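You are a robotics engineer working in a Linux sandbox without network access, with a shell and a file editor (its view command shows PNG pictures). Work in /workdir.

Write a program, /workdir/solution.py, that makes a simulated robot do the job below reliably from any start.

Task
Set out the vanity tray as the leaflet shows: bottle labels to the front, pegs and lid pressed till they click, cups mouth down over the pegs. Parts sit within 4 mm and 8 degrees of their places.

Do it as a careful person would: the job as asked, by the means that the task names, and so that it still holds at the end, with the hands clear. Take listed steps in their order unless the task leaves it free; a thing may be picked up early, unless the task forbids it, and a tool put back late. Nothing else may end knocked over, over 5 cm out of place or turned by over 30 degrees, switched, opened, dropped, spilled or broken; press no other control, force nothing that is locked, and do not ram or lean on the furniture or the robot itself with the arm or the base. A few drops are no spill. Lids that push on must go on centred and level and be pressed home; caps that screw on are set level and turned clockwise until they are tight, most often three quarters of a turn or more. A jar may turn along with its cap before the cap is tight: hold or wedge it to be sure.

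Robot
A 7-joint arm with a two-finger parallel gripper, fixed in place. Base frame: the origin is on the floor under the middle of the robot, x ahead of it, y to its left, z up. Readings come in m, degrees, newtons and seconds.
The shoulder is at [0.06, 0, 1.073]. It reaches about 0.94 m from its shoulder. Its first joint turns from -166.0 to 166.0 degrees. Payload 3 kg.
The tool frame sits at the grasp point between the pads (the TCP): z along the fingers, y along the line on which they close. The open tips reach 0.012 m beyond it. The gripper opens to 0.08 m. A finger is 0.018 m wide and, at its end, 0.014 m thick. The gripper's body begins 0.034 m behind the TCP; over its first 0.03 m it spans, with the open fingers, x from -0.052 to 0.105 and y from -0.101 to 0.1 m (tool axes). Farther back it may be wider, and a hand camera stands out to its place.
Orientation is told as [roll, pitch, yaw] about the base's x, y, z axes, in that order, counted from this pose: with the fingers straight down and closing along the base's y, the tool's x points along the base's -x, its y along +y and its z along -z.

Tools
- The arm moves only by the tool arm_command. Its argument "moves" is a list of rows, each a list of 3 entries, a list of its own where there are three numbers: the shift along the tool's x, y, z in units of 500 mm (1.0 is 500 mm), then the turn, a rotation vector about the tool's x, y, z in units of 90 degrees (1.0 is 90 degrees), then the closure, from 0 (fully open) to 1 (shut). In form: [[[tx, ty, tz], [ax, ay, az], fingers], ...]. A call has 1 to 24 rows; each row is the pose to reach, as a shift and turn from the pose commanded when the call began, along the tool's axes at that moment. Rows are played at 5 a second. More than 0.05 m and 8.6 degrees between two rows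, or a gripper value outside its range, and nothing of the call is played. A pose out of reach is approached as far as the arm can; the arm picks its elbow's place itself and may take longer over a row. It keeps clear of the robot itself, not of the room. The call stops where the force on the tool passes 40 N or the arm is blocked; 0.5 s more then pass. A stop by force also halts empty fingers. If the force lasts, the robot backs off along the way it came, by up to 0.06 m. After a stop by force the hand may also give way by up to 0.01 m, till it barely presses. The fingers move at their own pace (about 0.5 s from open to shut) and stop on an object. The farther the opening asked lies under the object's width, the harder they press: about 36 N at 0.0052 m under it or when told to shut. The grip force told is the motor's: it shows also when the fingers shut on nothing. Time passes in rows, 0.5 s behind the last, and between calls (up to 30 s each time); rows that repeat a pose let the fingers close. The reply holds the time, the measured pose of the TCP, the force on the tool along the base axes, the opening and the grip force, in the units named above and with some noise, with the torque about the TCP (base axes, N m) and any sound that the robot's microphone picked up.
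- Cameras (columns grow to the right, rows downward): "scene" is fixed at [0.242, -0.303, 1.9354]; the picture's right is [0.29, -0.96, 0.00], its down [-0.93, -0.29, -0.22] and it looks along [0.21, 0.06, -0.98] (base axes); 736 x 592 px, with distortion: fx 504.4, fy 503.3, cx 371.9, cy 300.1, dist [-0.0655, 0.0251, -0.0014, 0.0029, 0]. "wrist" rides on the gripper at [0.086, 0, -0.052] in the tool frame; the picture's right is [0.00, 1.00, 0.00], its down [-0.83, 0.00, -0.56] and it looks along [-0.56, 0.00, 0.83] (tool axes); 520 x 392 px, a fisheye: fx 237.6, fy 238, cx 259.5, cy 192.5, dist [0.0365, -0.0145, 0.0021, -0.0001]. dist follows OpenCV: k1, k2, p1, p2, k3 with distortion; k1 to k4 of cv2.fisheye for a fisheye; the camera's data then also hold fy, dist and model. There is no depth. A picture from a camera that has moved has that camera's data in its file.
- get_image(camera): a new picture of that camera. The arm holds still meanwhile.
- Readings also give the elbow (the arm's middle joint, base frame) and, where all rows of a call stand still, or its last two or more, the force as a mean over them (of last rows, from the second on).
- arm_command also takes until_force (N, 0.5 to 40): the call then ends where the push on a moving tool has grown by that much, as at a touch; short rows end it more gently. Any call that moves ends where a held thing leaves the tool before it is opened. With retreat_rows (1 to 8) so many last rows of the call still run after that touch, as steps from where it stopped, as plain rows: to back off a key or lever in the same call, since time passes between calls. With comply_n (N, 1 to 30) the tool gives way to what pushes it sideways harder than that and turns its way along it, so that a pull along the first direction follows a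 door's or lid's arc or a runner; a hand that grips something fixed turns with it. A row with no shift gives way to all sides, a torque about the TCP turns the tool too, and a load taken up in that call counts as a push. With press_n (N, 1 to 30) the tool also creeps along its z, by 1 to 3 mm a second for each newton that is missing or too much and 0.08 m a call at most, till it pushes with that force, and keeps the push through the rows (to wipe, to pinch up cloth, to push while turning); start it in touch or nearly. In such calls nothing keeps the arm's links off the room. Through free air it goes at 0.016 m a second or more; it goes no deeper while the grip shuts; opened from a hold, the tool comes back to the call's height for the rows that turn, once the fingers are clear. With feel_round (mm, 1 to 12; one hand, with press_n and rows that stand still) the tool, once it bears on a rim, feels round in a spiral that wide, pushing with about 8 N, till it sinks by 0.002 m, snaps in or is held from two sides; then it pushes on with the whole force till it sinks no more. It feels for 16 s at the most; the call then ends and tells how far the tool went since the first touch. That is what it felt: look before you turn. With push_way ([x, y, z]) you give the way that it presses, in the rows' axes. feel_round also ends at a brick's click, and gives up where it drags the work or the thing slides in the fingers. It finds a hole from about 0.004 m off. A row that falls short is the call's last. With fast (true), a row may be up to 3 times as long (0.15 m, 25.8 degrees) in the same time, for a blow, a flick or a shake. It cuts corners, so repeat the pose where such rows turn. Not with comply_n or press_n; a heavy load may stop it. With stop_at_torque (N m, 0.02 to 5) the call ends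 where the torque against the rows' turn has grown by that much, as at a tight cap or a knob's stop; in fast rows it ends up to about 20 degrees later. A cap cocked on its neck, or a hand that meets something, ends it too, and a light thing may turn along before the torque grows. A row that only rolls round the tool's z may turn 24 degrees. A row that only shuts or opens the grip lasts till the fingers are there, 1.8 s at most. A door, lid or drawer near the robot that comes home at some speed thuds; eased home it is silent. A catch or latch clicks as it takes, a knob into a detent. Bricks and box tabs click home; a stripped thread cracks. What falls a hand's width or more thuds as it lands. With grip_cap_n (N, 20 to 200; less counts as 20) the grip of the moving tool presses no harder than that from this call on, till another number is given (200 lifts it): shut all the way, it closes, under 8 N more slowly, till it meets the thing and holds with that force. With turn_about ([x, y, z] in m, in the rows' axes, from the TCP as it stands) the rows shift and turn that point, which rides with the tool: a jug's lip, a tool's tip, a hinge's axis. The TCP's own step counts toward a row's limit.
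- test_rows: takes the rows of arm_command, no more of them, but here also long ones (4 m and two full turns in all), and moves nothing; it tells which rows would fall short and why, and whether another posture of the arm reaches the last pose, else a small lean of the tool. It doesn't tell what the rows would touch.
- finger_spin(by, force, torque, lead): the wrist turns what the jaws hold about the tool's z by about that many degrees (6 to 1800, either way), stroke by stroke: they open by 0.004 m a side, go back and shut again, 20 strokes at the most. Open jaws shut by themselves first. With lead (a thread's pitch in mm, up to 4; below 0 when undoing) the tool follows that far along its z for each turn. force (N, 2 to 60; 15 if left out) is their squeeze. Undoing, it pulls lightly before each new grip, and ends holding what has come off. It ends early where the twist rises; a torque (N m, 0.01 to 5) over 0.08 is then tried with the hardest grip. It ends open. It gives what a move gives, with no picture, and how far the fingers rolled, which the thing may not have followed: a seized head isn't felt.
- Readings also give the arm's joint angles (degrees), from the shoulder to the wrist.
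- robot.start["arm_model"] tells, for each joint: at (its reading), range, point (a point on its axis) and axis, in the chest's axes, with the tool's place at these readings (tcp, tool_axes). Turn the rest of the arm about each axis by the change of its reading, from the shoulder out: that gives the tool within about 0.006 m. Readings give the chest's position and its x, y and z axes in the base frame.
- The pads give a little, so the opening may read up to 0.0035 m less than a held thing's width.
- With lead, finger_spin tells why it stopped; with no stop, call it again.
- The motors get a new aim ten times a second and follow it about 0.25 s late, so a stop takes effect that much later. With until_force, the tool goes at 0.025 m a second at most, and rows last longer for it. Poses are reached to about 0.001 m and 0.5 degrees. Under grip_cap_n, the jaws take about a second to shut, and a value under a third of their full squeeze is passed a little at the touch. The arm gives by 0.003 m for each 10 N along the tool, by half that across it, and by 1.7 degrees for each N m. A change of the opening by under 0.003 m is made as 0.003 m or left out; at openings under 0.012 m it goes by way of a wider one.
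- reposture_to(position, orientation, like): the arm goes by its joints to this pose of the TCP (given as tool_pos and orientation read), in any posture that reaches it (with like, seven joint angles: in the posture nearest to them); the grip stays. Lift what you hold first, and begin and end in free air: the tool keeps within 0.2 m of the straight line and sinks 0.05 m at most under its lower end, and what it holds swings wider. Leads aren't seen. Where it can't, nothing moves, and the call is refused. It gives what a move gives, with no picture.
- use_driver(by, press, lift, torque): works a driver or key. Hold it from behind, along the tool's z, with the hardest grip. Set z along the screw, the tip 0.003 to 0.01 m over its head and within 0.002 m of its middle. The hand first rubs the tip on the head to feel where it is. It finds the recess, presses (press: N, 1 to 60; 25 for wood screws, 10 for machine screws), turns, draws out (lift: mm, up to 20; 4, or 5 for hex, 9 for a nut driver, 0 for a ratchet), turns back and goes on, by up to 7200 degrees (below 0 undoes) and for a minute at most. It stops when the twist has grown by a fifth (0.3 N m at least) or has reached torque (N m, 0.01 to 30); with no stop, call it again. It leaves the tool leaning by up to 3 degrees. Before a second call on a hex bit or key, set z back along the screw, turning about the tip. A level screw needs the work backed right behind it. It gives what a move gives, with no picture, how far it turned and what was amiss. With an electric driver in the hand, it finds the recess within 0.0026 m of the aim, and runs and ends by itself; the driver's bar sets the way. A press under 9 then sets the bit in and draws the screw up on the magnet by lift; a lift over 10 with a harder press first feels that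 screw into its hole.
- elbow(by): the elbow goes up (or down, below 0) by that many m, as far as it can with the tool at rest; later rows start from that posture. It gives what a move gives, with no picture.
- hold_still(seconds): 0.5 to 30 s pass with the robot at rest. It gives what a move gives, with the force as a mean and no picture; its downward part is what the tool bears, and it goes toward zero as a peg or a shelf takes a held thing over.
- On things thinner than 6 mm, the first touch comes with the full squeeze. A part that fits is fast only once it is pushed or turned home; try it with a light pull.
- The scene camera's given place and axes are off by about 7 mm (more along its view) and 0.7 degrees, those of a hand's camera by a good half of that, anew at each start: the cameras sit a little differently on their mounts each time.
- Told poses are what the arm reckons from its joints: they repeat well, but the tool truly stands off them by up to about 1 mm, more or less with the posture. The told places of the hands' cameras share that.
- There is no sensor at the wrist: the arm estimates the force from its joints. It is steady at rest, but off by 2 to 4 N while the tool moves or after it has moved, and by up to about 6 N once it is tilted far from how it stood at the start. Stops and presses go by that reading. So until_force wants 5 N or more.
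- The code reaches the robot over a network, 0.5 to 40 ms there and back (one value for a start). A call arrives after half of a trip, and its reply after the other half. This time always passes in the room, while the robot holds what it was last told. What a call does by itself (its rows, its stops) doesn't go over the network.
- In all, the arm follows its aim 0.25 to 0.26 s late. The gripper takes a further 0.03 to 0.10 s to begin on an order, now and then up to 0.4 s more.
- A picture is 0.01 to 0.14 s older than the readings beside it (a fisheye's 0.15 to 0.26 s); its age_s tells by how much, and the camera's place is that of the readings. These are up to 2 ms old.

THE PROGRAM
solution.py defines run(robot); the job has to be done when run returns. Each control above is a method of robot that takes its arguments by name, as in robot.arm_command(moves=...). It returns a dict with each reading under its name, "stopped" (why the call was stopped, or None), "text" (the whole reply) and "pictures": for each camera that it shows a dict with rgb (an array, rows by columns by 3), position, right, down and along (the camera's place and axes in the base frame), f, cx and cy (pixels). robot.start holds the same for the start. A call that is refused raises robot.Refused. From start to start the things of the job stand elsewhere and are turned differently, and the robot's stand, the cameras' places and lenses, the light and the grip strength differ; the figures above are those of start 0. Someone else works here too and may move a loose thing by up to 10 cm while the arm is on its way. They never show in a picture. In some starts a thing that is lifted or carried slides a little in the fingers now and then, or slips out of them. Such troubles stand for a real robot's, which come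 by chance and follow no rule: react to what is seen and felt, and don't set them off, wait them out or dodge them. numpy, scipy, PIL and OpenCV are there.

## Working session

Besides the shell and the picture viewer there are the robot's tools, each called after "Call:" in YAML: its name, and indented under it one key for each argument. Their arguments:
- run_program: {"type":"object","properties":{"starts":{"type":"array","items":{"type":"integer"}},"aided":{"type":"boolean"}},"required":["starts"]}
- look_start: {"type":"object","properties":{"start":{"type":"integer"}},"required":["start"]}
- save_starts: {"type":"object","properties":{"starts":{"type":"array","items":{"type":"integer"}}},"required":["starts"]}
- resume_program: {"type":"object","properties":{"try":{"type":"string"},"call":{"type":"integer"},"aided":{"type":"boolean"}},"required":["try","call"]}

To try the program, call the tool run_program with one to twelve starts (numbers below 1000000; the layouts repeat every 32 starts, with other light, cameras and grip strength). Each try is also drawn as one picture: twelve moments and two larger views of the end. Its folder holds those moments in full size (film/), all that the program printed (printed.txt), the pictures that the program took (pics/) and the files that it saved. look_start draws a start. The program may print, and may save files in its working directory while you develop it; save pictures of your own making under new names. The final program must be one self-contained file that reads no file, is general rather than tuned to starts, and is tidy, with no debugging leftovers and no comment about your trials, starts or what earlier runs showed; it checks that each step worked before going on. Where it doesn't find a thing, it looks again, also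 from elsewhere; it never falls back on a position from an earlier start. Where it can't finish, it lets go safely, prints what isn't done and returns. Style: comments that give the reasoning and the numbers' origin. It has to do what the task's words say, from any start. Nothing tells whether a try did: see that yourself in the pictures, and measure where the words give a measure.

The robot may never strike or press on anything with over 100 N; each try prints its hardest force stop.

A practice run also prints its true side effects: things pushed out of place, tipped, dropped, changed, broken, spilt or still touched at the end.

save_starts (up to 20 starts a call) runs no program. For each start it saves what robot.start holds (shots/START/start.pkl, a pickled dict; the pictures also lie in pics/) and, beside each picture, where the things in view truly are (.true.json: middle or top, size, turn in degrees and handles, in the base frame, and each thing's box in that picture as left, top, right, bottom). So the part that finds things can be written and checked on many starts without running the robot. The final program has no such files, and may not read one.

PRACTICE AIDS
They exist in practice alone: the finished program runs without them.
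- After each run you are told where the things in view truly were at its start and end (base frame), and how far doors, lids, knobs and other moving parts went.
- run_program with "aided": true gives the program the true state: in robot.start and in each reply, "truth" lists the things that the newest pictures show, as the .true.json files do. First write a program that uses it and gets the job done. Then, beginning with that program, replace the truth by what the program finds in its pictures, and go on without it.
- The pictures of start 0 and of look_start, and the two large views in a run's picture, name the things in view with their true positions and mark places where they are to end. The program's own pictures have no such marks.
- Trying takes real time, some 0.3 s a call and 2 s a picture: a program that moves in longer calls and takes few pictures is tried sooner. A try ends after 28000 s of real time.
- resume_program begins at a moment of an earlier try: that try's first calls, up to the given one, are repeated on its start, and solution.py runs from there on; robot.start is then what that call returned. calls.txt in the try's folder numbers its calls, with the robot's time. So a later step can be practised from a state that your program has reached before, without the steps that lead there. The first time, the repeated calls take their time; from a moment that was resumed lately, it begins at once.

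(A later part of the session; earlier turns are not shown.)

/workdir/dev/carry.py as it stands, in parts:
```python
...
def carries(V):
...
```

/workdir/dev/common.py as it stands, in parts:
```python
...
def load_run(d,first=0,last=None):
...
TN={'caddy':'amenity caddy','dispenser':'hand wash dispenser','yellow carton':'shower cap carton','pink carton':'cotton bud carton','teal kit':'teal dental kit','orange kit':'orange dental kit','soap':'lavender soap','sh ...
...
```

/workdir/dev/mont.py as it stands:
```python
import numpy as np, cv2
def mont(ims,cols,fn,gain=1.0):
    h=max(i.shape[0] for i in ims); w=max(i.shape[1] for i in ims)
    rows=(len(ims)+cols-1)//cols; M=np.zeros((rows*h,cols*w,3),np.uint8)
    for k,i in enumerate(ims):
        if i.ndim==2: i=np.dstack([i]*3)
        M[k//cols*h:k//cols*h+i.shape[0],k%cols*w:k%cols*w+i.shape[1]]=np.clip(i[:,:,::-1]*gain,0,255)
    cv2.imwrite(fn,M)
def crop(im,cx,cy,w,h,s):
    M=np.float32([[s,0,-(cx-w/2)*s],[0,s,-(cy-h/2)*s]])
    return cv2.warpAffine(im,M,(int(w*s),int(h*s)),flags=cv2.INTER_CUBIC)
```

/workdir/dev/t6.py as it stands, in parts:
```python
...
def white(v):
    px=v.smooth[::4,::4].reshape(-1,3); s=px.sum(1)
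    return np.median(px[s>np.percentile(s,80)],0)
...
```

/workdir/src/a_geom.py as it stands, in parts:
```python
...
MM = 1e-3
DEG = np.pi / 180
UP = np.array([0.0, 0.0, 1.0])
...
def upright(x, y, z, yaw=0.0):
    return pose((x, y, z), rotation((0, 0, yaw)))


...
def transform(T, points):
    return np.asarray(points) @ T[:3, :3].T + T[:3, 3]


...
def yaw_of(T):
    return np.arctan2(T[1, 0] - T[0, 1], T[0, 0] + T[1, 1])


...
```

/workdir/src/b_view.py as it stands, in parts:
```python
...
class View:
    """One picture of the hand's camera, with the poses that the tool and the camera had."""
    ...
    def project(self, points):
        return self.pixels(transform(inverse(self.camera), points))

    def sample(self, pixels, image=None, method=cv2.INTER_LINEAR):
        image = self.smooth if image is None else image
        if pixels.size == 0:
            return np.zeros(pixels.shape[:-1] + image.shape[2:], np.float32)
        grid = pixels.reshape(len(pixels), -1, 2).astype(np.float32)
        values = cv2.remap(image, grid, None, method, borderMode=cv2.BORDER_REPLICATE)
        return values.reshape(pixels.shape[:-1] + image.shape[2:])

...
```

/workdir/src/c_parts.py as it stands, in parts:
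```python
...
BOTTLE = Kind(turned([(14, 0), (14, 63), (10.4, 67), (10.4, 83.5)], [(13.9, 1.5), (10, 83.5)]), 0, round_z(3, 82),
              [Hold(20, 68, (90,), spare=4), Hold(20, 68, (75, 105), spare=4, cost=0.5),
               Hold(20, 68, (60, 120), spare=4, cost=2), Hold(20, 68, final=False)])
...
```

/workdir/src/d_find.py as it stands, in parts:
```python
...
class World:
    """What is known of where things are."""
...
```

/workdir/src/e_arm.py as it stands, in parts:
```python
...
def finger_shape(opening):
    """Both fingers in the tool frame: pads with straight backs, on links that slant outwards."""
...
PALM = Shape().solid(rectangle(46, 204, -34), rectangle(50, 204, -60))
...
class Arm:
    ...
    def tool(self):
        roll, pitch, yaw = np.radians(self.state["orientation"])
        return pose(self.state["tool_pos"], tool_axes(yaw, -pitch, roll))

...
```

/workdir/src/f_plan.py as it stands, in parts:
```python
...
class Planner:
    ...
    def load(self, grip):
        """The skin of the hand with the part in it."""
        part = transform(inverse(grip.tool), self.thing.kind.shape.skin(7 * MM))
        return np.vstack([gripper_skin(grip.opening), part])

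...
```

```bash
cd /workdir && sed -n 290,540p src/g_job.py; cat src/z_run.py; cat dev/hook.py dev/build.sh dev/common.py
```

```text
    # Setting down ----------------------------------------------------------------------------

    def aim(self, place):
        """The tool's pose that has the part at the place."""
        return place.pose @ inverse(self.load.pose)

    def clear_of(self, tool, room):
        """The tool raised till the part that it holds is so far over all that is under it."""
        headroom = self.world.terrain().headroom(transform(tool, self.load.skin()), 2)
        return shifted(tool, (room - headroom) * UP)

    def feel_foot(self, place):
        """Finds by touch how far the part has slid, by setting it on the rim beside its place."""
        arm, load = self.arm, self.load
        on_rim = shifted(self.aim(place), place.depth * UP)
        # Off to the side of a pad, the push can't turn it between the pads.
        sides = np.sign([-load.pose[1, 3]]) if load.grip.hold.x else (1, -1)
        tools = np.array([shifted(on_rim, side * off * MM * unit(on_rim[:3, 1] * [1, 1, 0]))
                          for off in (7, 4) for side in sides])
        margins = self.world.terrain().margin(carried(tools, gripper_skin(arm.width)))
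        beside = tools[np.minimum(margins, 4).argmax()]
        self.move([shifted(beside, (arm.tool[2, 3] - beside[2, 3]) * UP)])
        sunk = self.lower(shifted(beside, -0.012 * UP), marks=np.arange(0, 0.04, 0.006)) - 0.012
        note("  felt", round(1000 * sunk, 1), _n())
        self.move([arm.raised(0.008)])
        if abs(sunk) > 2.5 * MM:
            load.pose = inverse(arm.tool) @ shifted(arm.tool @ load.pose, -sunk * UP)

    def gauge(self, place, views, landed, feel):
        """Finds how the part sits in the fingers now, and how a bottle's label faces in them."""
        load, others = self.load, self.world.obstacles()
        kind, before = load.thing.kind, load.pose
        support, held = load.fit(views, others, (3, 2, 2))
        rival, slid = load.fit_slid(views, others, sinks=SINKS)
        note(f"  gauge {support:.2f}", 1000 * (held - before)[:3, 3], f"slid {rival:.2f}", 1000 * (slid - before)[:3, 3], _n())
        if rival < 0.35:
            self.check_load(look=True)
        # Rims behind the part can pass for its own edges, so it takes a touch to prove a slide.
        sinks = np.linalg.norm(slid[:3, 3] - held[:3, 3]) > 3 * MM and rival > support + 0.15
        if place.snug(kind) and (feel or sinks):
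            self.feel_foot(place)
            support, held = load.fit(views, others, (3, 2, 2))
        # A landing on a rim pushes one side of its foot up, which can turn it between the pads.
        if landed or support < 0.45:
            rival, turned = load.fit_slid(views, others, sinks=(0,) if support > 0.45 else SINKS,
                                          turns=(0, -3, 3, -7, 7, -12, 12), slack=2)
            note(f"  refit {support:.2f} turned {rival:.2f}", 1000 * (turned - load.pose)[:3, 3], round(gap(turned, load.pose)[1] / DEG))
            held = turned if rival > support + (0.1 if landed else 0.25) else held
        load.pose = held
        if kind is BOTTLE:
            misfit = sum(label_misfit(load.thing, view.tool @ held, view, fine=True) for view in views)
            load.pose = held @ upright(0, 0, 0, ROUND_ABOUT[least(misfit)])
            note("  label", round(wrap(ROUND_ABOUT[least(misfit)]) / DEG))

    def line_up(self, place, landed, feel):
        """Looks at the part and its place from two heights over it, and corrects for both."""
        arm, world, load, views = self.arm, self.world, self.load, []
        for room in (0.04, 0.02):
            self.move([self.clear_of(self.aim(place), room)], stride=0.02)
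            views.append(arm.look())
        if load.thing.kind is not SIGN:
            self.gauge(place, views, landed, feel)
        elif place.host:    # edge on, it hardly shows against the tray
            self.feel_foot(place)
        if place.host:
            for view in views:
                view.own.append((load.thing.kind.shape, view.tool @ load.pose))
            world.realign(place.host, views)
        if world.terrain().headroom(transform(self.aim(place), gripper_skin(load.grip.opening)), 0) < -2 * MM:
            raise Trouble("held as it is now, it leaves the hand no room")

    def insert(self, place, offset):
        """Lowers the part at its place, off by so much; tells how high it stuck, or 0 if it is in."""
        arm, load = self.arm, self.load
        home = shifted(self.aim(place), offset)
        start = shifted(home, (place.depth + 6 * MM) * UP)
        self.move([shifted(start, max(arm.tool[2, 3] - start[2, 3], 0) * UP)], stride=0.012)
        arm.clicked = False
        height = self.lower(shifted(home, -3 * MM * UP), marks=(place.depth + 3 * MM, 3 * MM)) - 3 * MM
        # If the floor does not come, the part has been pushed up in the fingers. But a cup is held
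        # too lightly for the floor to be felt.
        if height < -2.4 * MM and not load.thing.kind.dent:
            height = self.lower(shifted(home, -0.013 * UP), marks=(0.004, 0.01)) - 0.013
        note("  lowered", 1000 * offset[:2], 1000 * (arm.tool - home)[:3, 3], "of", place.depth * 1000, arm.state["ft_force"], _n())
        if not (load.thing.clicks and place.host and place.host.name == load.thing.seat[0]):
            return height if height > (3 * MM if place.snug(load.thing.kind) else 0.022) else 0
        if not arm.clicked:
            # The arm gives by some millimetres for each 10 N, so it is sent well past the seat.
            arm.follow([arm.raised(-0.022)], stride=1.1 * MM, until_force=22)
            note("  pushed", arm.clicked, 1000 * (arm.tool - home)[:3, 3], arm.state["ft_force"])
        if not arm.clicked:
            arm.feel_round(force=25, spiral=5)
            note("  pressed", arm.clicked, 1000 * (arm.tool - home)[:3, 3], arm.state["ft_force"], arm.state["stopped"])
        return 0 if arm.clicked else max(height, place.depth)

    def prop(self):
        """Leans the sign on the back wall of its slot; tells its pose there.

        Upright on its thin foot it tips at the least jolt, by the 10 degrees that the slot allows."""
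        arm, load = self.arm, self.load
        rim = pose((0, 0, load.thing.depth * MM))
        leaning = arm.tool @ load.pose @ rim @ stepped([0, 1.8 * MM, 0, -2 * DEG, 0, 0]) @ inverse(rim)
        tool = leaning @ inverse(load.pose)
        self.move([arm.raised(2 * MM), shifted(tool, 2 * MM * UP)], stride=2 * MM)
        self.lower(shifted(tool, -2 * MM * UP), marks=(2 * MM,))
        return leaning

    def release(self, T):
        """Lets go of the part, which is now at T, and lifts the hand off it."""
        load, arm = self.load, self.arm
        self.world.put(load.thing, T)
        self.load = self.world.carried = None
        arm.set_opening(load.grip.opening)
        self.move([self.over(load.thing, arm.aimed)], stride=0.012)

    def set_down(self, place):
        thing, arm = self.load.thing, self.arm
        self.travel(self.clear_of(self.aim(place), 0.04))
        arm.raise_elbow()
        # The pockets leave about 1 mm of play. If the part lands on a rim twice, try all round,
        # first along the pads, where the pictures tell least.
        ring = circle(1, 0, sides=8)[[0, 4, 2, 6, 1, 5, 3, 7]] @ rotation(tool_angles(arm.tool)[0] * UP).T
        offsets = np.vstack([np.zeros((2, 3)), -1.4 * ring, -2.6 * ring]) * MM
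        height = 0
        for count, offset in enumerate(offsets if place.snug(thing.kind) else offsets[:1]):
            # If it was not the rim that stopped it, it has slid in the fingers.
            slid = count > 0 and abs(height - place.depth) > 3 * MM
            if slid or count in (0, 1, 4, 10):
                self.line_up(place, landed=count > 0, feel=slid)
            height = self.insert(place, offset)
            if not height:
                break
            over_rim = self.aim(place)[2, 3] + place.depth + 6 * MM
            self.move([arm.raised(max(over_rim - arm.tool[2, 3], 6 * MM))], stride=0.012)
        else:
            raise Trouble(f"the {thing.name} does not go in")
        self.release(self.prop() if thing.kind is SIGN else place.pose)
        thing.host, thing.label = place.host, 1e3 * np.abs(wrap(ROUND_ABOUT))
        self.confirm(thing, place)

    def confirm(self, thing, place):
        """Looks whether the part has stayed as it was set; if it seems not, from other sides too."""
        world, views = self.world, [self.arm.look()]
        for yaw in (90, -90, None):
            T, rating = world.refine(thing, thing.pose, views, 1.5 * MM)
            askew, rival = world.best(thing, caught(thing.kind, place), views, 1.5 * MM)
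            note(f"  after {rating:.2f} rival {rival:.2f}", 1000 * (T[:3, 3] - place.pose[:3, 3]), round(gap(T, place.pose)[1] / DEG, 1))
            if rating > max(rival + 0.06, FOUND) or yaw is None:
                break
            views.append(self.fly(place.pose[:3, 3] + 0.25 * UP, yaw, -22))
        world.put(thing, T if rating >= rival else askew)
        thing.seated = max(rating, rival) > GONE and world.in_seat(thing)
        if max(rating, rival) <= GONE:
            self.astray.append(thing)

    def recover(self):
        """After trouble: sets down what is still in the fingers, and lifts the hand clear."""
        arm = self.arm
        if self.load:
            load = self.load
            # Back where it was; on the counter, so turned that the hand is as it was when it took it.
            back = upright(*load.origin.pose[:3, 3], yaw_of(load.taken_at @ load.pose))
            try:
                self.set_down(load.origin if load.origin.host else Place(back))
            except Trouble as trouble:
                print(f"While putting the {load.thing.name} back: {trouble}.")
        if self.load:
            self.lower(arm.raised(self.world.counter - (arm.tool @ self.load.pose)[2, 3]))
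            self.astray.append(self.load.thing)
            self.release(arm.tool @ self.load.pose)
        arm.set_opening(min(max(arm.opening, arm.width + 8 * MM), FULL_OPENING))
        arm.follow([arm.raised(max(self.world.counter + 0.22 - arm.tool[2, 3], 0))], stride=0.02)

    # The whole -------------------------------------------------------------------------------

    def round_up(self):
        """Finds the things that have gone astray, holders first, since their contents go with them.
        Tells which of them were not found."""
        astray, self.astray, lost = self.astray, [], []
        for thing in self.world.things.values():
            if thing in astray or any(other.host is thing and not other.seated for other in astray):
                before = thing.pose
                if not self.seek(thing):
                    lost.append(thing)
                if before is not None and gap(before, thing.pose)[0] < 4 * MM:
                    self.cleared.append(thing)
                thing.seated = bool(thing.seat) and thing not in lost and self.world.in_seat(thing)
        return lost

    def see_to(self, thing):
        """Gets one part into its seat."""
        troubles = 0
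        for _ in range(16):
            move = NO_MOVE
            try:
                if thing.pose is None:
                    self.astray.append(thing)
                if thing in self.round_up():
                    print(f"The {thing.name} is nowhere to be seen.")
                    note("TROUBLE lost", thing.name)
                    return
                if thing.seated:
                    return
                move = next_move(self.arm.chain, self.world, thing)
                if move.grip is None:
                    print(f"There is no way to take the {thing.name} and set it in.")
                    note("TROUBLE no way", thing.name)
                    return
                note(move.thing.name, "seat" if move.place.host else "ASIDE", "cost %.1f" % move.cost, "w", move.grip.hold.width, (tool_angles(move.grip.tool)[:2] / DEG).round(), "call", _n())
                if self.approach(move):
                    self.take(move)
                    self.set_down(move.place)
            except Trouble as trouble:
                print(f"{thing.name}: {trouble}.")
                note("TROUBLE", trouble, _n())
                self.recover()
                if move.grip:
                    move.thing.failed += (move.grip,)
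                troubles += 1
                if troubles == 5:
                    return

    def inspect(self):
        """Looks the tray over; what does not show in its seat any more is sought."""
        world = self.world
        for x in (-0.13, 0.13):
            view = self.fly(transform(world.tray.pose, (x, -0.03, 0.27)), 0, -5)
            self.astray += world.missing([thing for thing in world.standing() if thing.seated], view)
        self.round_up()

    def work(self):
        """Goes through the leaflet, and once more for whatever is left; tells what is not done."""
        self.survey()
        things = self.world.things
        parts = [thing for thing in things.values() if thing.seat]
        for _ in range(2):
            for part in parts:
                needed = things[part.covers or part.seat[0]]
                if not part.seated and (needed.seated or needed is self.world.tray):
                    part.failed = ()
                    self.see_to(part)
            self.inspect()
            if all(part.seated for part in parts):
                break
        print("Not done:", [part.name for part in parts if not part.seated])


def run(robot):
    Job(robot).work()


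# ---- development logging (never in the final file)
import pickle as _pickle, traceback as _tb, base64 as _b64
_LOG = {"pics": [], "calls": [], "states": {}}
_STATE = None
_ONLY = []
#STATE
_TN={'caddy':'amenity caddy','dispenser':'hand wash dispenser','yellow carton':'shower cap carton','pink carton':'cotton bud carton','teal kit':'teal dental kit','orange kit':'orange dental kit','soap':'lavender soap','shampoo':'shampoo miniature','shower gel':'shower gel miniature','body lotion':'body lotion miniature','left cup':'rinse cup','right cup':'rinse cup','dish':'china soap dish','conditioner':'conditioner miniature','jar':'cotton pad jar','comb':'comb carton','sign':'welcome sign','left peg':'cup peg','right peg':'cup peg','lid':'wooden jar lid'}
_BASE = _STATE["call"] if _STATE else 0
def _n(): return _BASE + len(_LOG["calls"])
class _Spy:
    def __init__(s, r): s.r = r; s.start = _STATE["start"] if _STATE else r.start; s.Refused = r.Refused
    def __getattr__(s, n):
        def call(**kw):
            if len(_LOG["calls"]) > 1300 or sum(x.startswith("TROUBLE") for x in _NOTES) > 7: raise SystemError("dev guard")
            out = getattr(s.r, n)(**kw)
            j = _JOB[0]
            if n == "get_image":
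                _LOG["pics"].append(dict(width=j.arm.width, tool=j.arm.tool, truth=out.get("truth"), call=_n() + 1, camera=kw["camera"],
                    poses={k: t.pose for k, t in j.world.things.items()}, holding=j.load and j.load.thing.name, held=j.load and j.load.pose))
            _LOG["calls"].append((n, kw, {k: v for k, v in out.items() if k not in ("pictures", "truth")}))
            if out.get("heard"): note("   HEARD", out["heard"], "call", _n())
            if out.get("stopped") and "as much as was asked" not in out["stopped"] and "bears again" not in out["stopped"]: note("   STOPPED", out["stopped"][:70], "call", _n())
            return out
        return call
_JOB = []
_init = Job.__init__
def _init2(self, robot):
    _JOB.append(self); _init(self, robot)
    if _STATE:
        self.arm.state, self.arm.opening, self.arm.mount = _STATE["arm"]
        self.world.counter = _STATE["counter"]; self.world.extent = Delaunay(_STATE["extent"])
        for k, (p, host, seated, label) in _STATE["things"].items():
            t = self.world.things[k]; t.pose, t.host, t.seated, t.label = p, host and self.world.things[host], seated, label
        self.survey = lambda: None
Job.__init__ = _init2
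_see = Job.see_to
def _see2(self, thing):
    if not thing.seated:
        w, a = self.world, self.arm
        st = {k: v for k, v in a.robot.start.items() if k not in ("pictures", "truth")}
        st["pictures"] = {"wrist": {k: v for k, v in a.robot.start["pictures"]["wrist"].items() if k != "rgb"}}
        _LOG["states"].setdefault(thing.name, dict(call=_n(), start=st, arm=({k: v for k, v in a.state.items() if k not in ("pictures", "truth")}, a.opening, a.mount),
            counter=w.counter, extent=w.extent.points, things={k: (t.pose, t.host and t.host.name, t.seated, t.label) for k, t in w.things.items()}))
    if _ONLY and thing.name not in _ONLY: return
    _see(self, thing)
Job.see_to = _see2
_run = run
def run(robot):
    np.set_printoptions(precision=1, suppress=True, linewidth=200)
    try:
        _run(_Spy(robot))
    except Exception:
        print(_tb.format_exc()); raise
    finally:
        j = _JOB[0]
        _LOG.update(base=_BASE, mount=j.arm.mount, tray=j.world.tray.pose, counter=j.world.counter, start={k: v for k, v in j.arm.robot.start.items() if k != "pictures"},
                    end={k: (t.pose, t.seated) for k, t in j.world.things.items()})
        _pickle.dump(_LOG, open("log.pkl", "wb"))

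_NOTES = []
def note(*w):
    _NOTES.append(" ".join(str(x) for x in w)); open("notes.txt", "w").write("\n".join(_NOTES) + "\n")
#!/bin/bash
cd /workdir; cat src/[a-z]_*.py > solution.py
if [ "$1" != final ]; then cat dev/hook.py >> solution.py; fi
python3 -c "import ast;ast.parse(open('solution.py').read())"
import sys,glob,pickle,json,os,time
sys.path.insert(0,'/workdir/dev')
for f in sorted(glob.glob('/workdir/src/[a-y]_*.py')):
    exec(compile(open(f).read(),f,'exec'),globals())
from mont import *
_n=lambda:0
_nudged=nudged
def nudged(T,step,frame=None): return _nudged(T,np.asarray(step))
np.set_printoptions(precision=4,suppress=True,linewidth=170)
def overlay(view,items,s=4,box=None,gain=1.3,size=None,others=()):
    pts=[view.visible_edges(sh,T,others)[1] for sh,T in items]
    allp=np.vstack(pts)
    if box is None:
        if len(allp)==0: return np.zeros((10,10,3),np.uint8)
        lo,hi=allp.min(0)-8,allp.max(0)+8; c=(lo+hi)/2; w,h=hi-lo
        if size: s=size/max(w,h); w=h=max(w,h)
    else: c=np.array(box[:2]); w,h=box[2:]
    im=crop(np.clip(view.rgb*gain,0,255).astype(np.uint8),c[0],c[1],w,h,s)
    cols=[(255,0,0),(0,255,0),(0,80,255),(255,0,255),(255,255,0),(0,255,255)]
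    for k,p in enumerate(pts):
        for u in (p-(c-[w/2,h/2]))*s: cv2.circle(im,(int(u[0]*16),int(u[1]*16)),16 if s>1.6 else 8,cols[k%6],-1,cv2.LINE_AA,4)
    return im
def ortho(view,T,xr,yr,z,s):
    X,Y=np.meshgrid(np.arange(xr[0],xr[1],1/s),np.arange(yr[1],yr[0],-1/s))
    px,ok=view.project(transform(T,np.stack([X,Y,0*X+z],-1)*MM))
    return view.sample(px,view.rgb,cv2.INTER_CUBIC)*ok[...,None]
def fit_shape(builder,par,T,views,reaches=(5,4,3,2,2),fixed=(),psig=(4,4,0,0,0,5),others=()):
    keys=[k for k in par if k not in fixed]; par=dict(par)
    sig=np.concatenate([np.array(psig)*np.array([MM]*3+[DEG]*3),np.full(len(keys),3.0)])+1e-9
    for reach in reaches:
        sh=builder(**par); M=[]
        for v in views:
            eye=transform(inverse(T),v.eye); P,tn,ho=sh.edges(eye); k=~sh.hides(eye,P,-0.4*MM); k[k]=v.clear(transform(T,P[k]),others)
            _,px,nr,ho=v.visible_edges(sh,T,others); o,s=v.steps(px,nr,ho,reach); M.append((v,eye,k,nr,(px*nr).sum(1)+o,s))
        def res(z):
            d=z*sig; s2=builder(**{**par,**{k:par[k]+d[6+i] for i,k in enumerate(keys)}}); T2=nudged(T,d[:6],pose(T[:3,3]))
            return np.concatenate([(v.project(transform(T2,s2.edges(eye)[0][k]))[0]*nr).sum(1)-f for v,eye,k,nr,f,s in M])
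        z=np.zeros(len(sig)); r=res(z); J=[]
        for e in np.eye(len(z)):
            try: J.append((res(2e-3*e)-r)/2e-3)
            except Exception: J.append((res(-2e-3*e)-r)/-2e-3)
        J=np.stack(J,1); w0=np.concatenate([m[5] for m in M])
        for k in np.geomspace(reach*.6,0.5,6):
            w=w0/(1+((r+J@z)/k)**2)**2; H=J.T@(J*w[:,None])+np.eye(len(z)); z=-np.linalg.solve(H,J.T@(w*r))
        d=z*sig; T=nudged(T,d[:6],pose(T[:3,3]))
        for i,k in enumerate(keys): par[k]+=d[6+i]
    sd=np.sqrt(np.diag(np.linalg.inv(H)))*sig
    print('  pos',T[:3,3],round(yaw_of(T)/DEG,1),' '.join(f'{k}={par[k]:.1f}({sd[6+i]:.1f})' for i,k in enumerate(keys)),'support %.2f'%((w0*(abs(r+J@z)<.8)).mean()))
    return par,T
def load_run(d,first=0,last=None):
    L=pickle.load(open(d+'/log.pkl','rb')); views=[]
    fs=sorted(glob.glob(d+'/pics/*_wrist.png'),key=lambda f:int(os.path.basename(f).split('_')[0]))
    metas=[m for m in L['pics'] if m['camera']=='wrist']; fs=fs[len(fs)-len(metas):]
    for f,m in list(zip(fs,metas))[first:last]:
        p=json.load(open(f[:-4]+'.json')); p['rgb']=cv2.imread(f)[:,:,::-1].copy()
        if 'tool' in m: v=View(p,m['tool'],L['mount'],m['width'])
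        else:
            told=pose(p['position'],Rotation.from_matrix(np.transpose([p['right'],p['down'],p['along']])).as_matrix())
            v=View(p,told@inverse(L['mount']),L['mount']@L['mount_error'],m['width'])
        v.meta=m; v.file=f; views.append(v)
    return L,views
def truth_of(L):
    out=[]
    for tr in [L['start'].get('truth')]+[m['truth'] for m in L['pics']]:
        if not tr: continue
        if isinstance(tr,dict):
            lists=[tr['things']] if 'things' in tr else [x['things'] if isinstance(x,dict) else x for x in tr.values()]
        else: lists=[tr]
        for l in lists:
            for t in l:
                if 'centre' in t and not any(o['name']==t['name'] and np.linalg.norm(np.subtract(o['centre'],t['centre']))<0.005 for o in out): out.append(t)
    return out
SURVEYS={int(d.split('start')[1]):d for d in sorted(glob.glob('/workdir/runs/00[78]_start*'))}
TN={'caddy':'amenity caddy','dispenser':'hand wash dispenser','yellow carton':'shower cap carton','pink carton':'cotton bud carton','teal kit':'teal dental kit','orange kit':'orange dental kit','soap':'lavender soap','shampoo':'shampoo miniature','shower gel':'shower gel miniature','body lotion':'body lotion miniature','left cup':'rinse cup','right cup':'rinse cup','dish':'china soap dish','conditioner':'conditioner miniature','jar':'cotton pad jar','comb':'comb carton','sign':'welcome sign','left peg':'cup peg','right peg':'cup peg','lid':'wooden jar lid'}
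def truth_err(th,tr):
    c=transform(th.pose,(th.kind.shape.corners().min(0)+th.kind.shape.corners().max(0))/2)
    ts=[t for t in tr if t['name']==TN.get(th.name)]
    if not ts: return None
    t=min(ts,key=lambda t:np.linalg.norm(c-t['centre']))
    per=360 if th.kind is BOTTLE else th.kind.period
    return (c-t['centre'])*1000, (wrap(yaw_of(th.pose)/DEG-t['yaw'],per) if per else 0)
def judge(view,sh,T,size=380,others=(),gain=1.3):
    P,px,nr,ho=view.visible_edges(sh,T,others); o,s=view.steps(px,nr,ho,2)
    if not len(px): return np.zeros((size,size,3),np.uint8)
    lo,hi=px.min(0)-8,px.max(0)+8; c=(lo+hi)/2; w=max(hi-lo); k=size/w
    g=view.rgb*gain if gain else 255*(view.rgb/255)**0.55
    im=crop(np.clip(g,0,255).astype(np.uint8),c[0],c[1],w,w,k)
    for u,oo,ss in zip((px-(c-w/2))*k,o,s): cv2.circle(im,(int(u[0]*16),int(u[1]*16)),20,(0,255,0) if ss>0.5 and abs(oo)<0.8 else (255,255,0) if ss>0.5 else (255,0,0),-1,cv2.LINE_AA,4)
    return im
def fit_groups(builder,par,groups,reaches=(4,3,2,2),fixed=()):
    """groups: [ [(view, T_world)], psig, others(list per view) ]; each group's poses move together in the part's own frame"""
    keys=[k for k in par if k not in fixed]; par=dict(par); G=len(groups)
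    sig=np.concatenate([np.array(g[1])*np.array([MM]*3+[DEG]*3) for g in groups]+[np.full(len(keys),2.0)])+1e-9
    D=[np.eye(4) for g in groups]
    for reach in reaches:
        sh=builder(**par); M=[]
        for gi,g in enumerate(groups):
            for v,T0,others in g[0]:
                T=T0@D[gi]; eye=transform(inverse(T),v.eye); P,tn,ho=sh.edges(eye); k=~sh.hides(eye,P,-0.4*MM); k[k]=v.clear(transform(T,P[k]),others)
                _,px,nr,ho=v.visible_edges(sh,T,others); o,s=v.steps(px,nr,ho,reach); M.append((gi,T,v,eye,k,nr,(px*nr).sum(1)+o,s))
        def res(z):
            d=z*sig; s2=builder(**{**par,**{k:par[k]+d[6*G+i] for i,k in enumerate(keys)}})
            return np.concatenate([(v.project(transform(T@pose(d[6*gi:6*gi+3],rotation(d[6*gi+3:6*gi+6])),s2.edges(eye)[0][k]))[0]*nr).sum(1)-f for gi,T,v,eye,k,nr,f,s in M])
        z=np.zeros(len(sig)); r=res(z); J=[]
        for e in np.eye(len(z)):
            try: J.append((res(2e-3*e)-r)/2e-3)
            except Exception: J.append((res(-2e-3*e)-r)/-2e-3)
        J=np.stack(J,1); w0=np.concatenate([m[-1] for m in M])
        for k in np.geomspace(reach*.6,0.5,6):
            w=w0/(1+((r+J@z)/k)**2)**2; H=J.T@(J*w[:,None])+np.eye(len(z)); z=-np.linalg.solve(H,J.T@(w*r))
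        d=z*sig
        for gi in range(G): D[gi]=D[gi]@pose(d[6*gi:6*gi+3],rotation(d[6*gi+3:6*gi+6]))
        for i,k in enumerate(keys): par[k]+=d[6*G+i]
    sd=np.sqrt(np.diag(np.linalg.inv(H)))*sig
    print('  ',' '.join(f'{k}={par[k]:.1f}({sd[6*G+i]:.1f})' for i,k in enumerate(keys)),'support %.2f'%((w0*(abs(r+J@z)<.8)).mean()), [ (x[:3,3]*1000).round(1).tolist() for x in D])
    return par,D
def groups_of(V,n,W):
    """hover view; closed+gauge views (same pose in the hand); later views of it seated"""
    idx=[i for i,v in enumerate(V) if v.meta['holding']==n]
    oth=lambda v:[(W[k].kind.shape,p) for k,p in v.meta['poses'].items() if k!=n and p is not None]
    hv=V[idx[0]-1]; held=V[idx[0]+1].meta['held']; yaw=3 if W[n].kind.period else 0
    G=[([(hv,V[idx[0]].meta['poses'][n],oth(hv))],(2,2,.2,0,0,yaw)),([(V[i],V[i].tool@held,oth(V[i])) for i in idx[:2]],(2,2,.3,.2,.2,yaw))]
    T=V[min(idx[-1]+2,len(V)-1)].meta['poses'][n]
    later=[v for v in V[idx[-1]+1:] if np.linalg.norm(v.eye-T[:3,3])<0.24 and len(v.visible_edges(W[n].kind.shape,T,oth(v))[0])>30]
    later=later[:1]+later[1::max(1,len(later)//6)]
    return G+[([(v,T,oth(v)) for v in later],(2,2,.5,0.2,0.2,yaw))]
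```

```bash
cd /workdir && ls runs | tail -20; ls runs/024_start15 runs/024_start15/film; cat dev/carry.py; grep -n -B3 -A14 "^body lotion" runs/024_start15/notes.txt | head -60
```

```text
015_start1
016_start0
017_start0
018_start32
019_start32
020_start32
021_start1
021_start32
021_start4
021_start5
022_start33
022_start36
022_start6
022_start8
023_start33
023_start6
024_start12
024_start13
024_start14
024_start15
runs/024_start15:
calls.txt
film
film.png
log.pkl
notes.txt
pics
printed.txt
solution.py

runs/024_start15/film:
00_0s.png
01_30s.png
02_91s.png
03_116s.png
04_147s.png
05_208s.png
06_263s.png
07_371s.png
08_462s.png
09_578s.png
10_800s.png
11_879s.png
# offline replay of carries: list of dicts with the views, recalibrated
class A: pass
def recal(d):
    L,V=load_run(d); j=Job.__new__(Job); j.arm=A(); j.arm.mount=L['mount'].copy(); j.world=World(); j.world.tray.pose=L['tray']
    j.calibrate(V[:6],5*MM); j.arm.mount[:3,3]=place_by_pads(V[:6])+globals().get('DM',0); j.calibrate(V[:6],0)
    for v in V: v.camera=v.tool@j.arm.mount
    j.world.true_tray=true_tray(L,j.world)
    return L,V,j.world
def true_tray(L,W):
    a,b=[],[]
    for th in W.things.values():
        if th.seat and th.seat[0]=='tray' and th.kind is not SIGN:
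            p=np.array([th.seat[1],th.seat[2],0])*MM; q=transform(W.tray.pose,p)
            ts=[t for m in L['pics'][-60:] for t in m['truth'] or [] if t['name']==TN[th.name] and np.linalg.norm(q[:2]-t['centre'][:2])<0.004 and t['foot_top_z'][0]<0.752]
            if ts and th.kind is not DISPENSER: a.append(p[:2]); b.append(np.array(ts[-1]['centre'][:2]))
    if len(a)<3: return W.tray.pose
    a,b=np.array(a),np.array(b); za=(a-a.mean(0))@[1,1j]; zb=(b-b.mean(0))@[1,1j]; yaw=np.angle((zb*za.conj()).sum())
    return upright(*(b.mean(0)-rotation(yaw*UP)[:2,:2]@a.mean(0)),0.74,yaw)
def carries(V):
    out=[]
    for i,v in enumerate(V[:-3]):
        n=v.meta['holding']
        if n and V[i-1].meta['holding']!=n and V[i+1].meta['holding']==n==V[i+2].meta['holding']:
            k=i
            while k<len(V)-1 and V[k].meta['holding']==n: k+=1
            out.append(dict(name=n,hover=V[i-2:i] if np.linalg.norm(V[i-2].tool[:2,3]-V[i-1].tool[:2,3])<0.006 else V[i-1:i],closed=v,gauge=V[i+1:i+3],after=V[k],all=V[i+1:k]))
    return out
def set_world(W,v,carried=None):
    for k,p in v.meta['poses'].items(): W.things[k].pose=None if p is None else (shifted(p,(W.counter-v.meta['poses']['tray'][2,3])*UP))
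    W.carried=carried and W.things[carried]
def terr(th,T,v,W=None,at=None):
    c=th.kind.shape.corners(); m=(c.min(0)+c.max(0))/2; mid=transform(T,m)
    if th.name=='tray': return (transform(T,at)-transform(W.true_tray,at))*1000
    ts=[t for t in v.meta['truth'] if t['name']==TN.get(th.name)]
    if not ts: return np.full(3,np.nan)
    t=min(ts,key=lambda t:np.linalg.norm(mid-t['centre']))
    if at is not None: return (transform(T,at)-(np.array(t['centre'])+rotation((yaw_of(T)+wrap(t['yaw']*DEG-yaw_of(T),np.pi)*0.0)*UP)@(np.array(at)-m)))*1000
    return (mid-t['centre'])*1000
def axes_of(v): return rotation(tool_angles(v.tool)[0]*UP)@np.diag([-1.,1,1])
215-  host 0.88 tray [-0.1 -0.   0.3]
216-  lowered [0. 0.] [0.2 0.2 0.3] of 10.0 [-0.1, 1.6, 1.4] 508
217-  after 0.54 rival 0.00 [ 0.4 -0.2 -0.1] 0.0
218:body lotion seat cost 3.3 w 20 [ 90. -16.] call 511
219-  latest 0.71
220-  hover 0.70 [ 0.4  0.9 -0.1] 0.0
221-  closed w20.0 f32.5 s0.82 r0.75 [-0.2  0.1  0.1]
222-  gauge 0.81 [ 0.2 -0.   0.2] slid 0.79 [-0.  -0.   0.7] 524
223-  label -20
224-  host 0.83 tray [ 0.2 -0.3  0.1]
225-  lowered [0. 0.] [ 0.1  0.1 -0.1] of 10.0 [-1.4, 1.5, 0.4] 527
226-  after 0.80 rival 0.00 [-0.   0.8 -0. ] 0.0
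227-sign seat cost 0.0 w 3 [ 0. -0.] call 530
228-  latest 0.80
229-  holder 0.81 [0.5 0.6 0. ]
230-  hover 0.83 [0.8 0.5 0. ] 0.0
231-  closed w2.6 f33.1 s0.95 r0.96 [-0.6 -0.  -0.5]
232-  felt 0.2 548
```

View /workdir/start0/pics/000_scene.png

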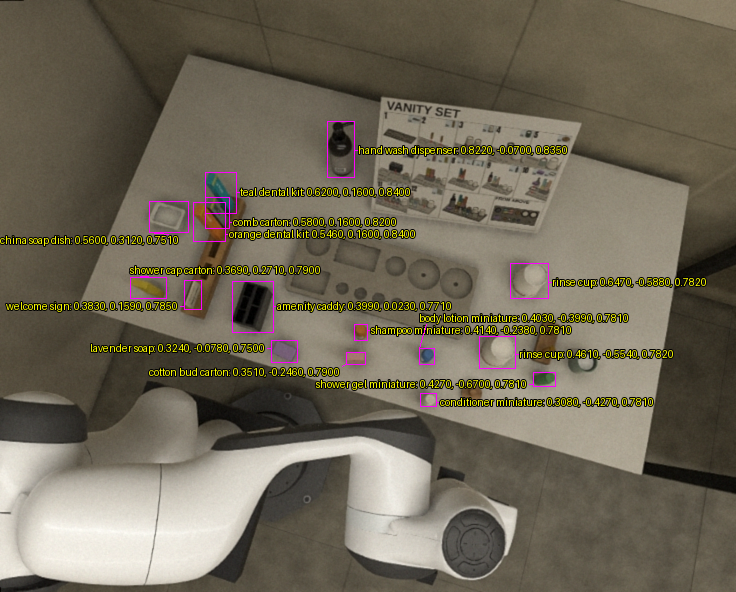

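```bash
cd /workdir && cat > dev/t30.py <<'EOF'
exec(open('/workdir/dev/common.py').read()); exec(open('/workdir/dev/carry.py').read())
import pickle
out=[]
for d in sorted(glob.glob('/workdir/runs/02[1-9]_start*')):
    try: L,V=load_run(d)
    except Exception as e: print(d,e); continue
    W=World()
    for c in carries(V):
        th=W.things[c['name']]
        if th.kind is not BOTTLE: continue
        def tyaw(v):
            ts=[t for t in v.meta['truth'] or [] if t['name']==TN[th.name]]
            return ts[0]['yaw'] if ts else np.nan
        held=c['after']
        g=c['gauge']; 
        rec=dict(run=d[-11:],name=th.name,hover=c['hover'],closed=c['closed'],gauge=g,after=c['after'])
        for v in rec['hover']+[rec['closed']]+g+[rec['after']]: v.tyaw=tyaw(v)
        out.append(rec)
        print(d[-11:],th.name,[round(v.tyaw,1) for v in rec['hover']+[rec['closed']]+g+[rec['after']]], round(yaw_of(g[1].tool@g[1].meta['held'])/DEG,1), round(yaw_of(c['after'].meta['poses'][th.name])/DEG,1))
    del V
for r in out:
    for v in r['hover']+[r['closed']]+r['gauge']+[r['after']]:
        v.own=None; v.rgb=v.rgb.astype(np.uint8); v.smooth=None
pickle.dump([{k:([x.__dict__ for x in v] if isinstance(v,list) else v.__dict__ if isinstance(v,View) else v) for k,v in r.items()} for r in out],open('/workdir/tmp/bottles.pkl','wb'))
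EOF
python3 dev/t30.py
```

```text
/021_start1 shampoo [45.0, 45.0, 45.0, -49.0, -49.0, -47.0] -44.9 -44.9
/021_start1 conditioner [-165.0, -165.0, -165.0, -47.0, -47.0, -46.0] -44.7 -45.0
/021_start1 shower gel [-167.0, -167.0, -167.0, -43.0, -43.0, -36.0] -44.8 -45.0
/021_start1 body lotion [-136.0, -136.0, -136.0, -38.0, -38.0, -46.0] -45.0 -45.0
021_start32 shampoo [-107.0, -107.0, -107.0, -93.0, -93.0, -92.0] -90.0 -90.1
021_start32 conditioner [100.0, 100.0, 100.0, -88.0, -88.0, -90.0] -90.1 -90.1
021_start32 shower gel [20.0, 20.0, 20.0, -96.0, -96.0, -92.0] -90.2 -90.1
021_start32 body lotion [-169.0, -169.0, -169.0, -81.0, -81.0, -89.0] -90.0 -90.1
/021_start4 shampoo [-78.0, -78.0, -78.0, -48.0, -48.0, -46.0] -44.8 -45.0
/021_start4 conditioner [-120.0, -120.0, -120.0, -46.0, -46.0, -46.0] -44.9 -45.1
/021_start4 shower gel [32.0, 32.0, 32.0, -52.0, -52.0, -45.0] -45.3 -45.1
/021_start4 body lotion [-12.0, -12.0, -12.0, -49.0, -50.0, -2.0] -45.4 6.6
/021_start4 body lotion [-2.0, -2.0, -2.0, -54.0, -54.0, -46.0] -45.6 -45.2
/021_start5 shampoo [46.0, 46.0, 46.0, -48.0, -49.0, -44.0] -45.4 -45.1
/021_start5 conditioner [-124.0, -124.0, -124.0, -46.0, -46.0, -46.0] -45.1 -45.2
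/021_start5 shower gel [0.0, 0.0, 0.0, -53.0, -53.0, -48.0] -45.2 -45.1
/021_start5 body lotion [167.0, 167.0, 167.0, -45.0, -45.0, -43.0] -44.9 -45.2
022_start33 shampoo [45.0, 45.0, 45.0, -47.0, -47.0, -46.0] -45.3 -45.0
022_start33 conditioner [-165.0, -165.0, -165.0, -45.0, -46.0, -45.0] -45.0 -44.8
022_start33 shower gel [-167.0, -167.0, -167.0, -44.0, -45.0, -45.0] -44.9 -44.9
022_start33 body lotion [-136.0, -136.0, -136.0, -38.0, -37.0, -45.0] -44.7 -45.0
022_start36 shampoo [-78.0, -78.0, -78.0, -46.0, -46.0, -46.0] -44.9 -44.7
022_start36 conditioner [-120.0, -120.0, -120.0, -43.0, -44.0, -46.0] -45.0 -44.8
022_start36 shower gel [32.0, 32.0, 32.0, -52.0, -52.0, -46.0] -44.9 -44.8
022_start36 body lotion [-12.0, -12.0, -12.0, -50.0, -50.0, 31.0] -44.9 -3.1
/022_start6 shampoo [108.0, 108.0, -42.0, -42.0, -42.0] -44.7 -44.9
/022_start6 conditioner [-29.0, -29.0, -29.0, -43.0, -43.0, -43.0] -44.7 -44.9
/022_start6 shower gel [-147.0, -147.0, -147.0, -43.0, -43.0, -43.0] -44.7 -44.8
/022_start6 body lotion [53.0, 53.0, 53.0, -57.0, -57.0, -46.0] -44.9 -44.8
/022_start8 shampoo [111.0, 111.0, 111.0, -45.0, -45.0, -45.0] -44.7 -44.9
/022_start8 conditioner [179.0, 179.0, 179.0, -45.0, -45.0, -45.0] -45.1 -44.9
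/022_start8 shower gel [-157.0, -157.0, -157.0, -43.0, -43.0, -39.0] -44.8 -45.0
/022_start8 body lotion [-131.0, -131.0, -131.0, -37.0, -37.0, -45.0] -45.1 -45.1
024_start12 body lotion [28.0, 28.0, 28.0, -4.0, -4.0, -1.0] -0.0 0.0
024_start12 shampoo [159.0, 159.0, 159.0, -45.0, -45.0, -45.0] -44.7 -44.9
024_start12 conditioner [119.0, 119.0, 119.0, -44.0, -44.0, -44.0] -44.9 -44.8
024_start12 shower gel [-28.0, -28.0, -28.0, -44.0, -44.0, -46.0] -45.2 -45.0
024_start12 body lotion [-1.0, -1.0, -1.0, -46.0, -46.0, -46.0] -45.0 -44.8
024_start13 shampoo [177.0, 177.0, 177.0, -47.0, -47.0, -46.0] -45.0 -45.0
024_start13 conditioner [-43.0, -43.0, -43.0, -45.0, -45.0, -47.0] -44.9 -45.1
024_start13 shower gel [137.0, 137.0, 137.0, -45.0, -45.0, -45.0] -45.4 -45.0
024_start13 body lotion [-5.0, -5.0, -5.0, -51.0, -51.0, -46.0] -44.9 -45.2
024_start14 body lotion [113.0, 113.0, 113.0, 0.0, 0.0, 0.0] 0.3 0.0
024_start14 shampoo [-147.0, -147.0, -147.0, -45.0, -45.0, -47.0] -44.9 -44.8
024_start14 conditioner [-37.0, -37.0, -37.0, -45.0, -44.0, -44.0] -44.6 -44.9
024_start14 shower gel [156.0, 156.0, 156.0, -44.0, -44.0, -46.0] -44.5 -44.9
024_start14 body lotion [0.0, 0.0, 0.0, -45.0, -45.0, -45.0] -45.1 -44.5
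024_start15 shampoo [112.0, 112.0, 112.0, -42.0, -42.0, -46.0] -45.0 -44.9
024_start15 conditioner [-1.0, -1.0, -1.0, -40.0, -40.0, -40.0] -45.0 -44.9
024_start15 shower gel [139.0, 139.0, 139.0, -49.0, -49.0, -48.0] -44.9 -44.9
024_start15 body lotion [-27.0, -27.0, -27.0, -41.0, -41.0, -21.0] -44.9 -45.0
```

```bash
cd /workdir && cat > dev/bot.py <<'EOF'
exec(open('/workdir/dev/common.py').read())
def mk(d):
    v=View.__new__(View); v.__dict__.update(d); v.rgb=v.rgb.astype(np.float32); v.smooth=cv2.GaussianBlur(v.rgb,(0,0),0.6)
    v.own=[(PALM,v.tool),(finger_shape(v.meta['width']),v.tool)]; return v
R=pickle.load(open('/workdir/tmp/bottles.pkl','rb')); W=World()
def truepose(v,T): return T@upright(0,0,0,v.tyaw*DEG-yaw_of(T))
def unroll(v,T,s=2):
    a=np.arange(-100,100,1/1.2)*DEG; h=np.arange(66,4,-0.25)
    n=np.stack([np.sin(a),-np.cos(a),0*a],1)
    wall=transform(T,(13.9*n[None]+h[:,None,None]*UP)*MM)
    im=v.sample(v.project(wall)[0],v.rgb,cv2.INTER_CUBIC)/v.white.mean()*220
    im=im.clip(0,255).astype(np.uint8); im[:6,119:122]=(255,0,0); im[-6:,119:122]=(255,0,0)
    return im
EOF
cat > dev/t31.py <<'EOF'
exec(open('/workdir/dev/bot.py').read())
ims=[]
for n in ['shampoo','conditioner','shower gel','body lotion']:
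    rs=[r for r in R if r['name']==n and r['run'][-7:] in ('start15','start36','_start4','start12','_start1','_start8')]
    row=[]
    for r in rs[:6]:
        v=mk(r['gauge'][1]); im=unroll(v,truepose(v,v.tool@v.meta['held'])); cv2.putText(im,r['run'][-7:],(2,240),0,0.4,(255,0,0)); row.append(im)
    ims.append(np.hstack(row))
cv2.imwrite('/workdir/tmp/a.png',np.vstack(ims)[:,:,::-1])
EOF
python3 dev/t31.py
```

```text
(no output)
```

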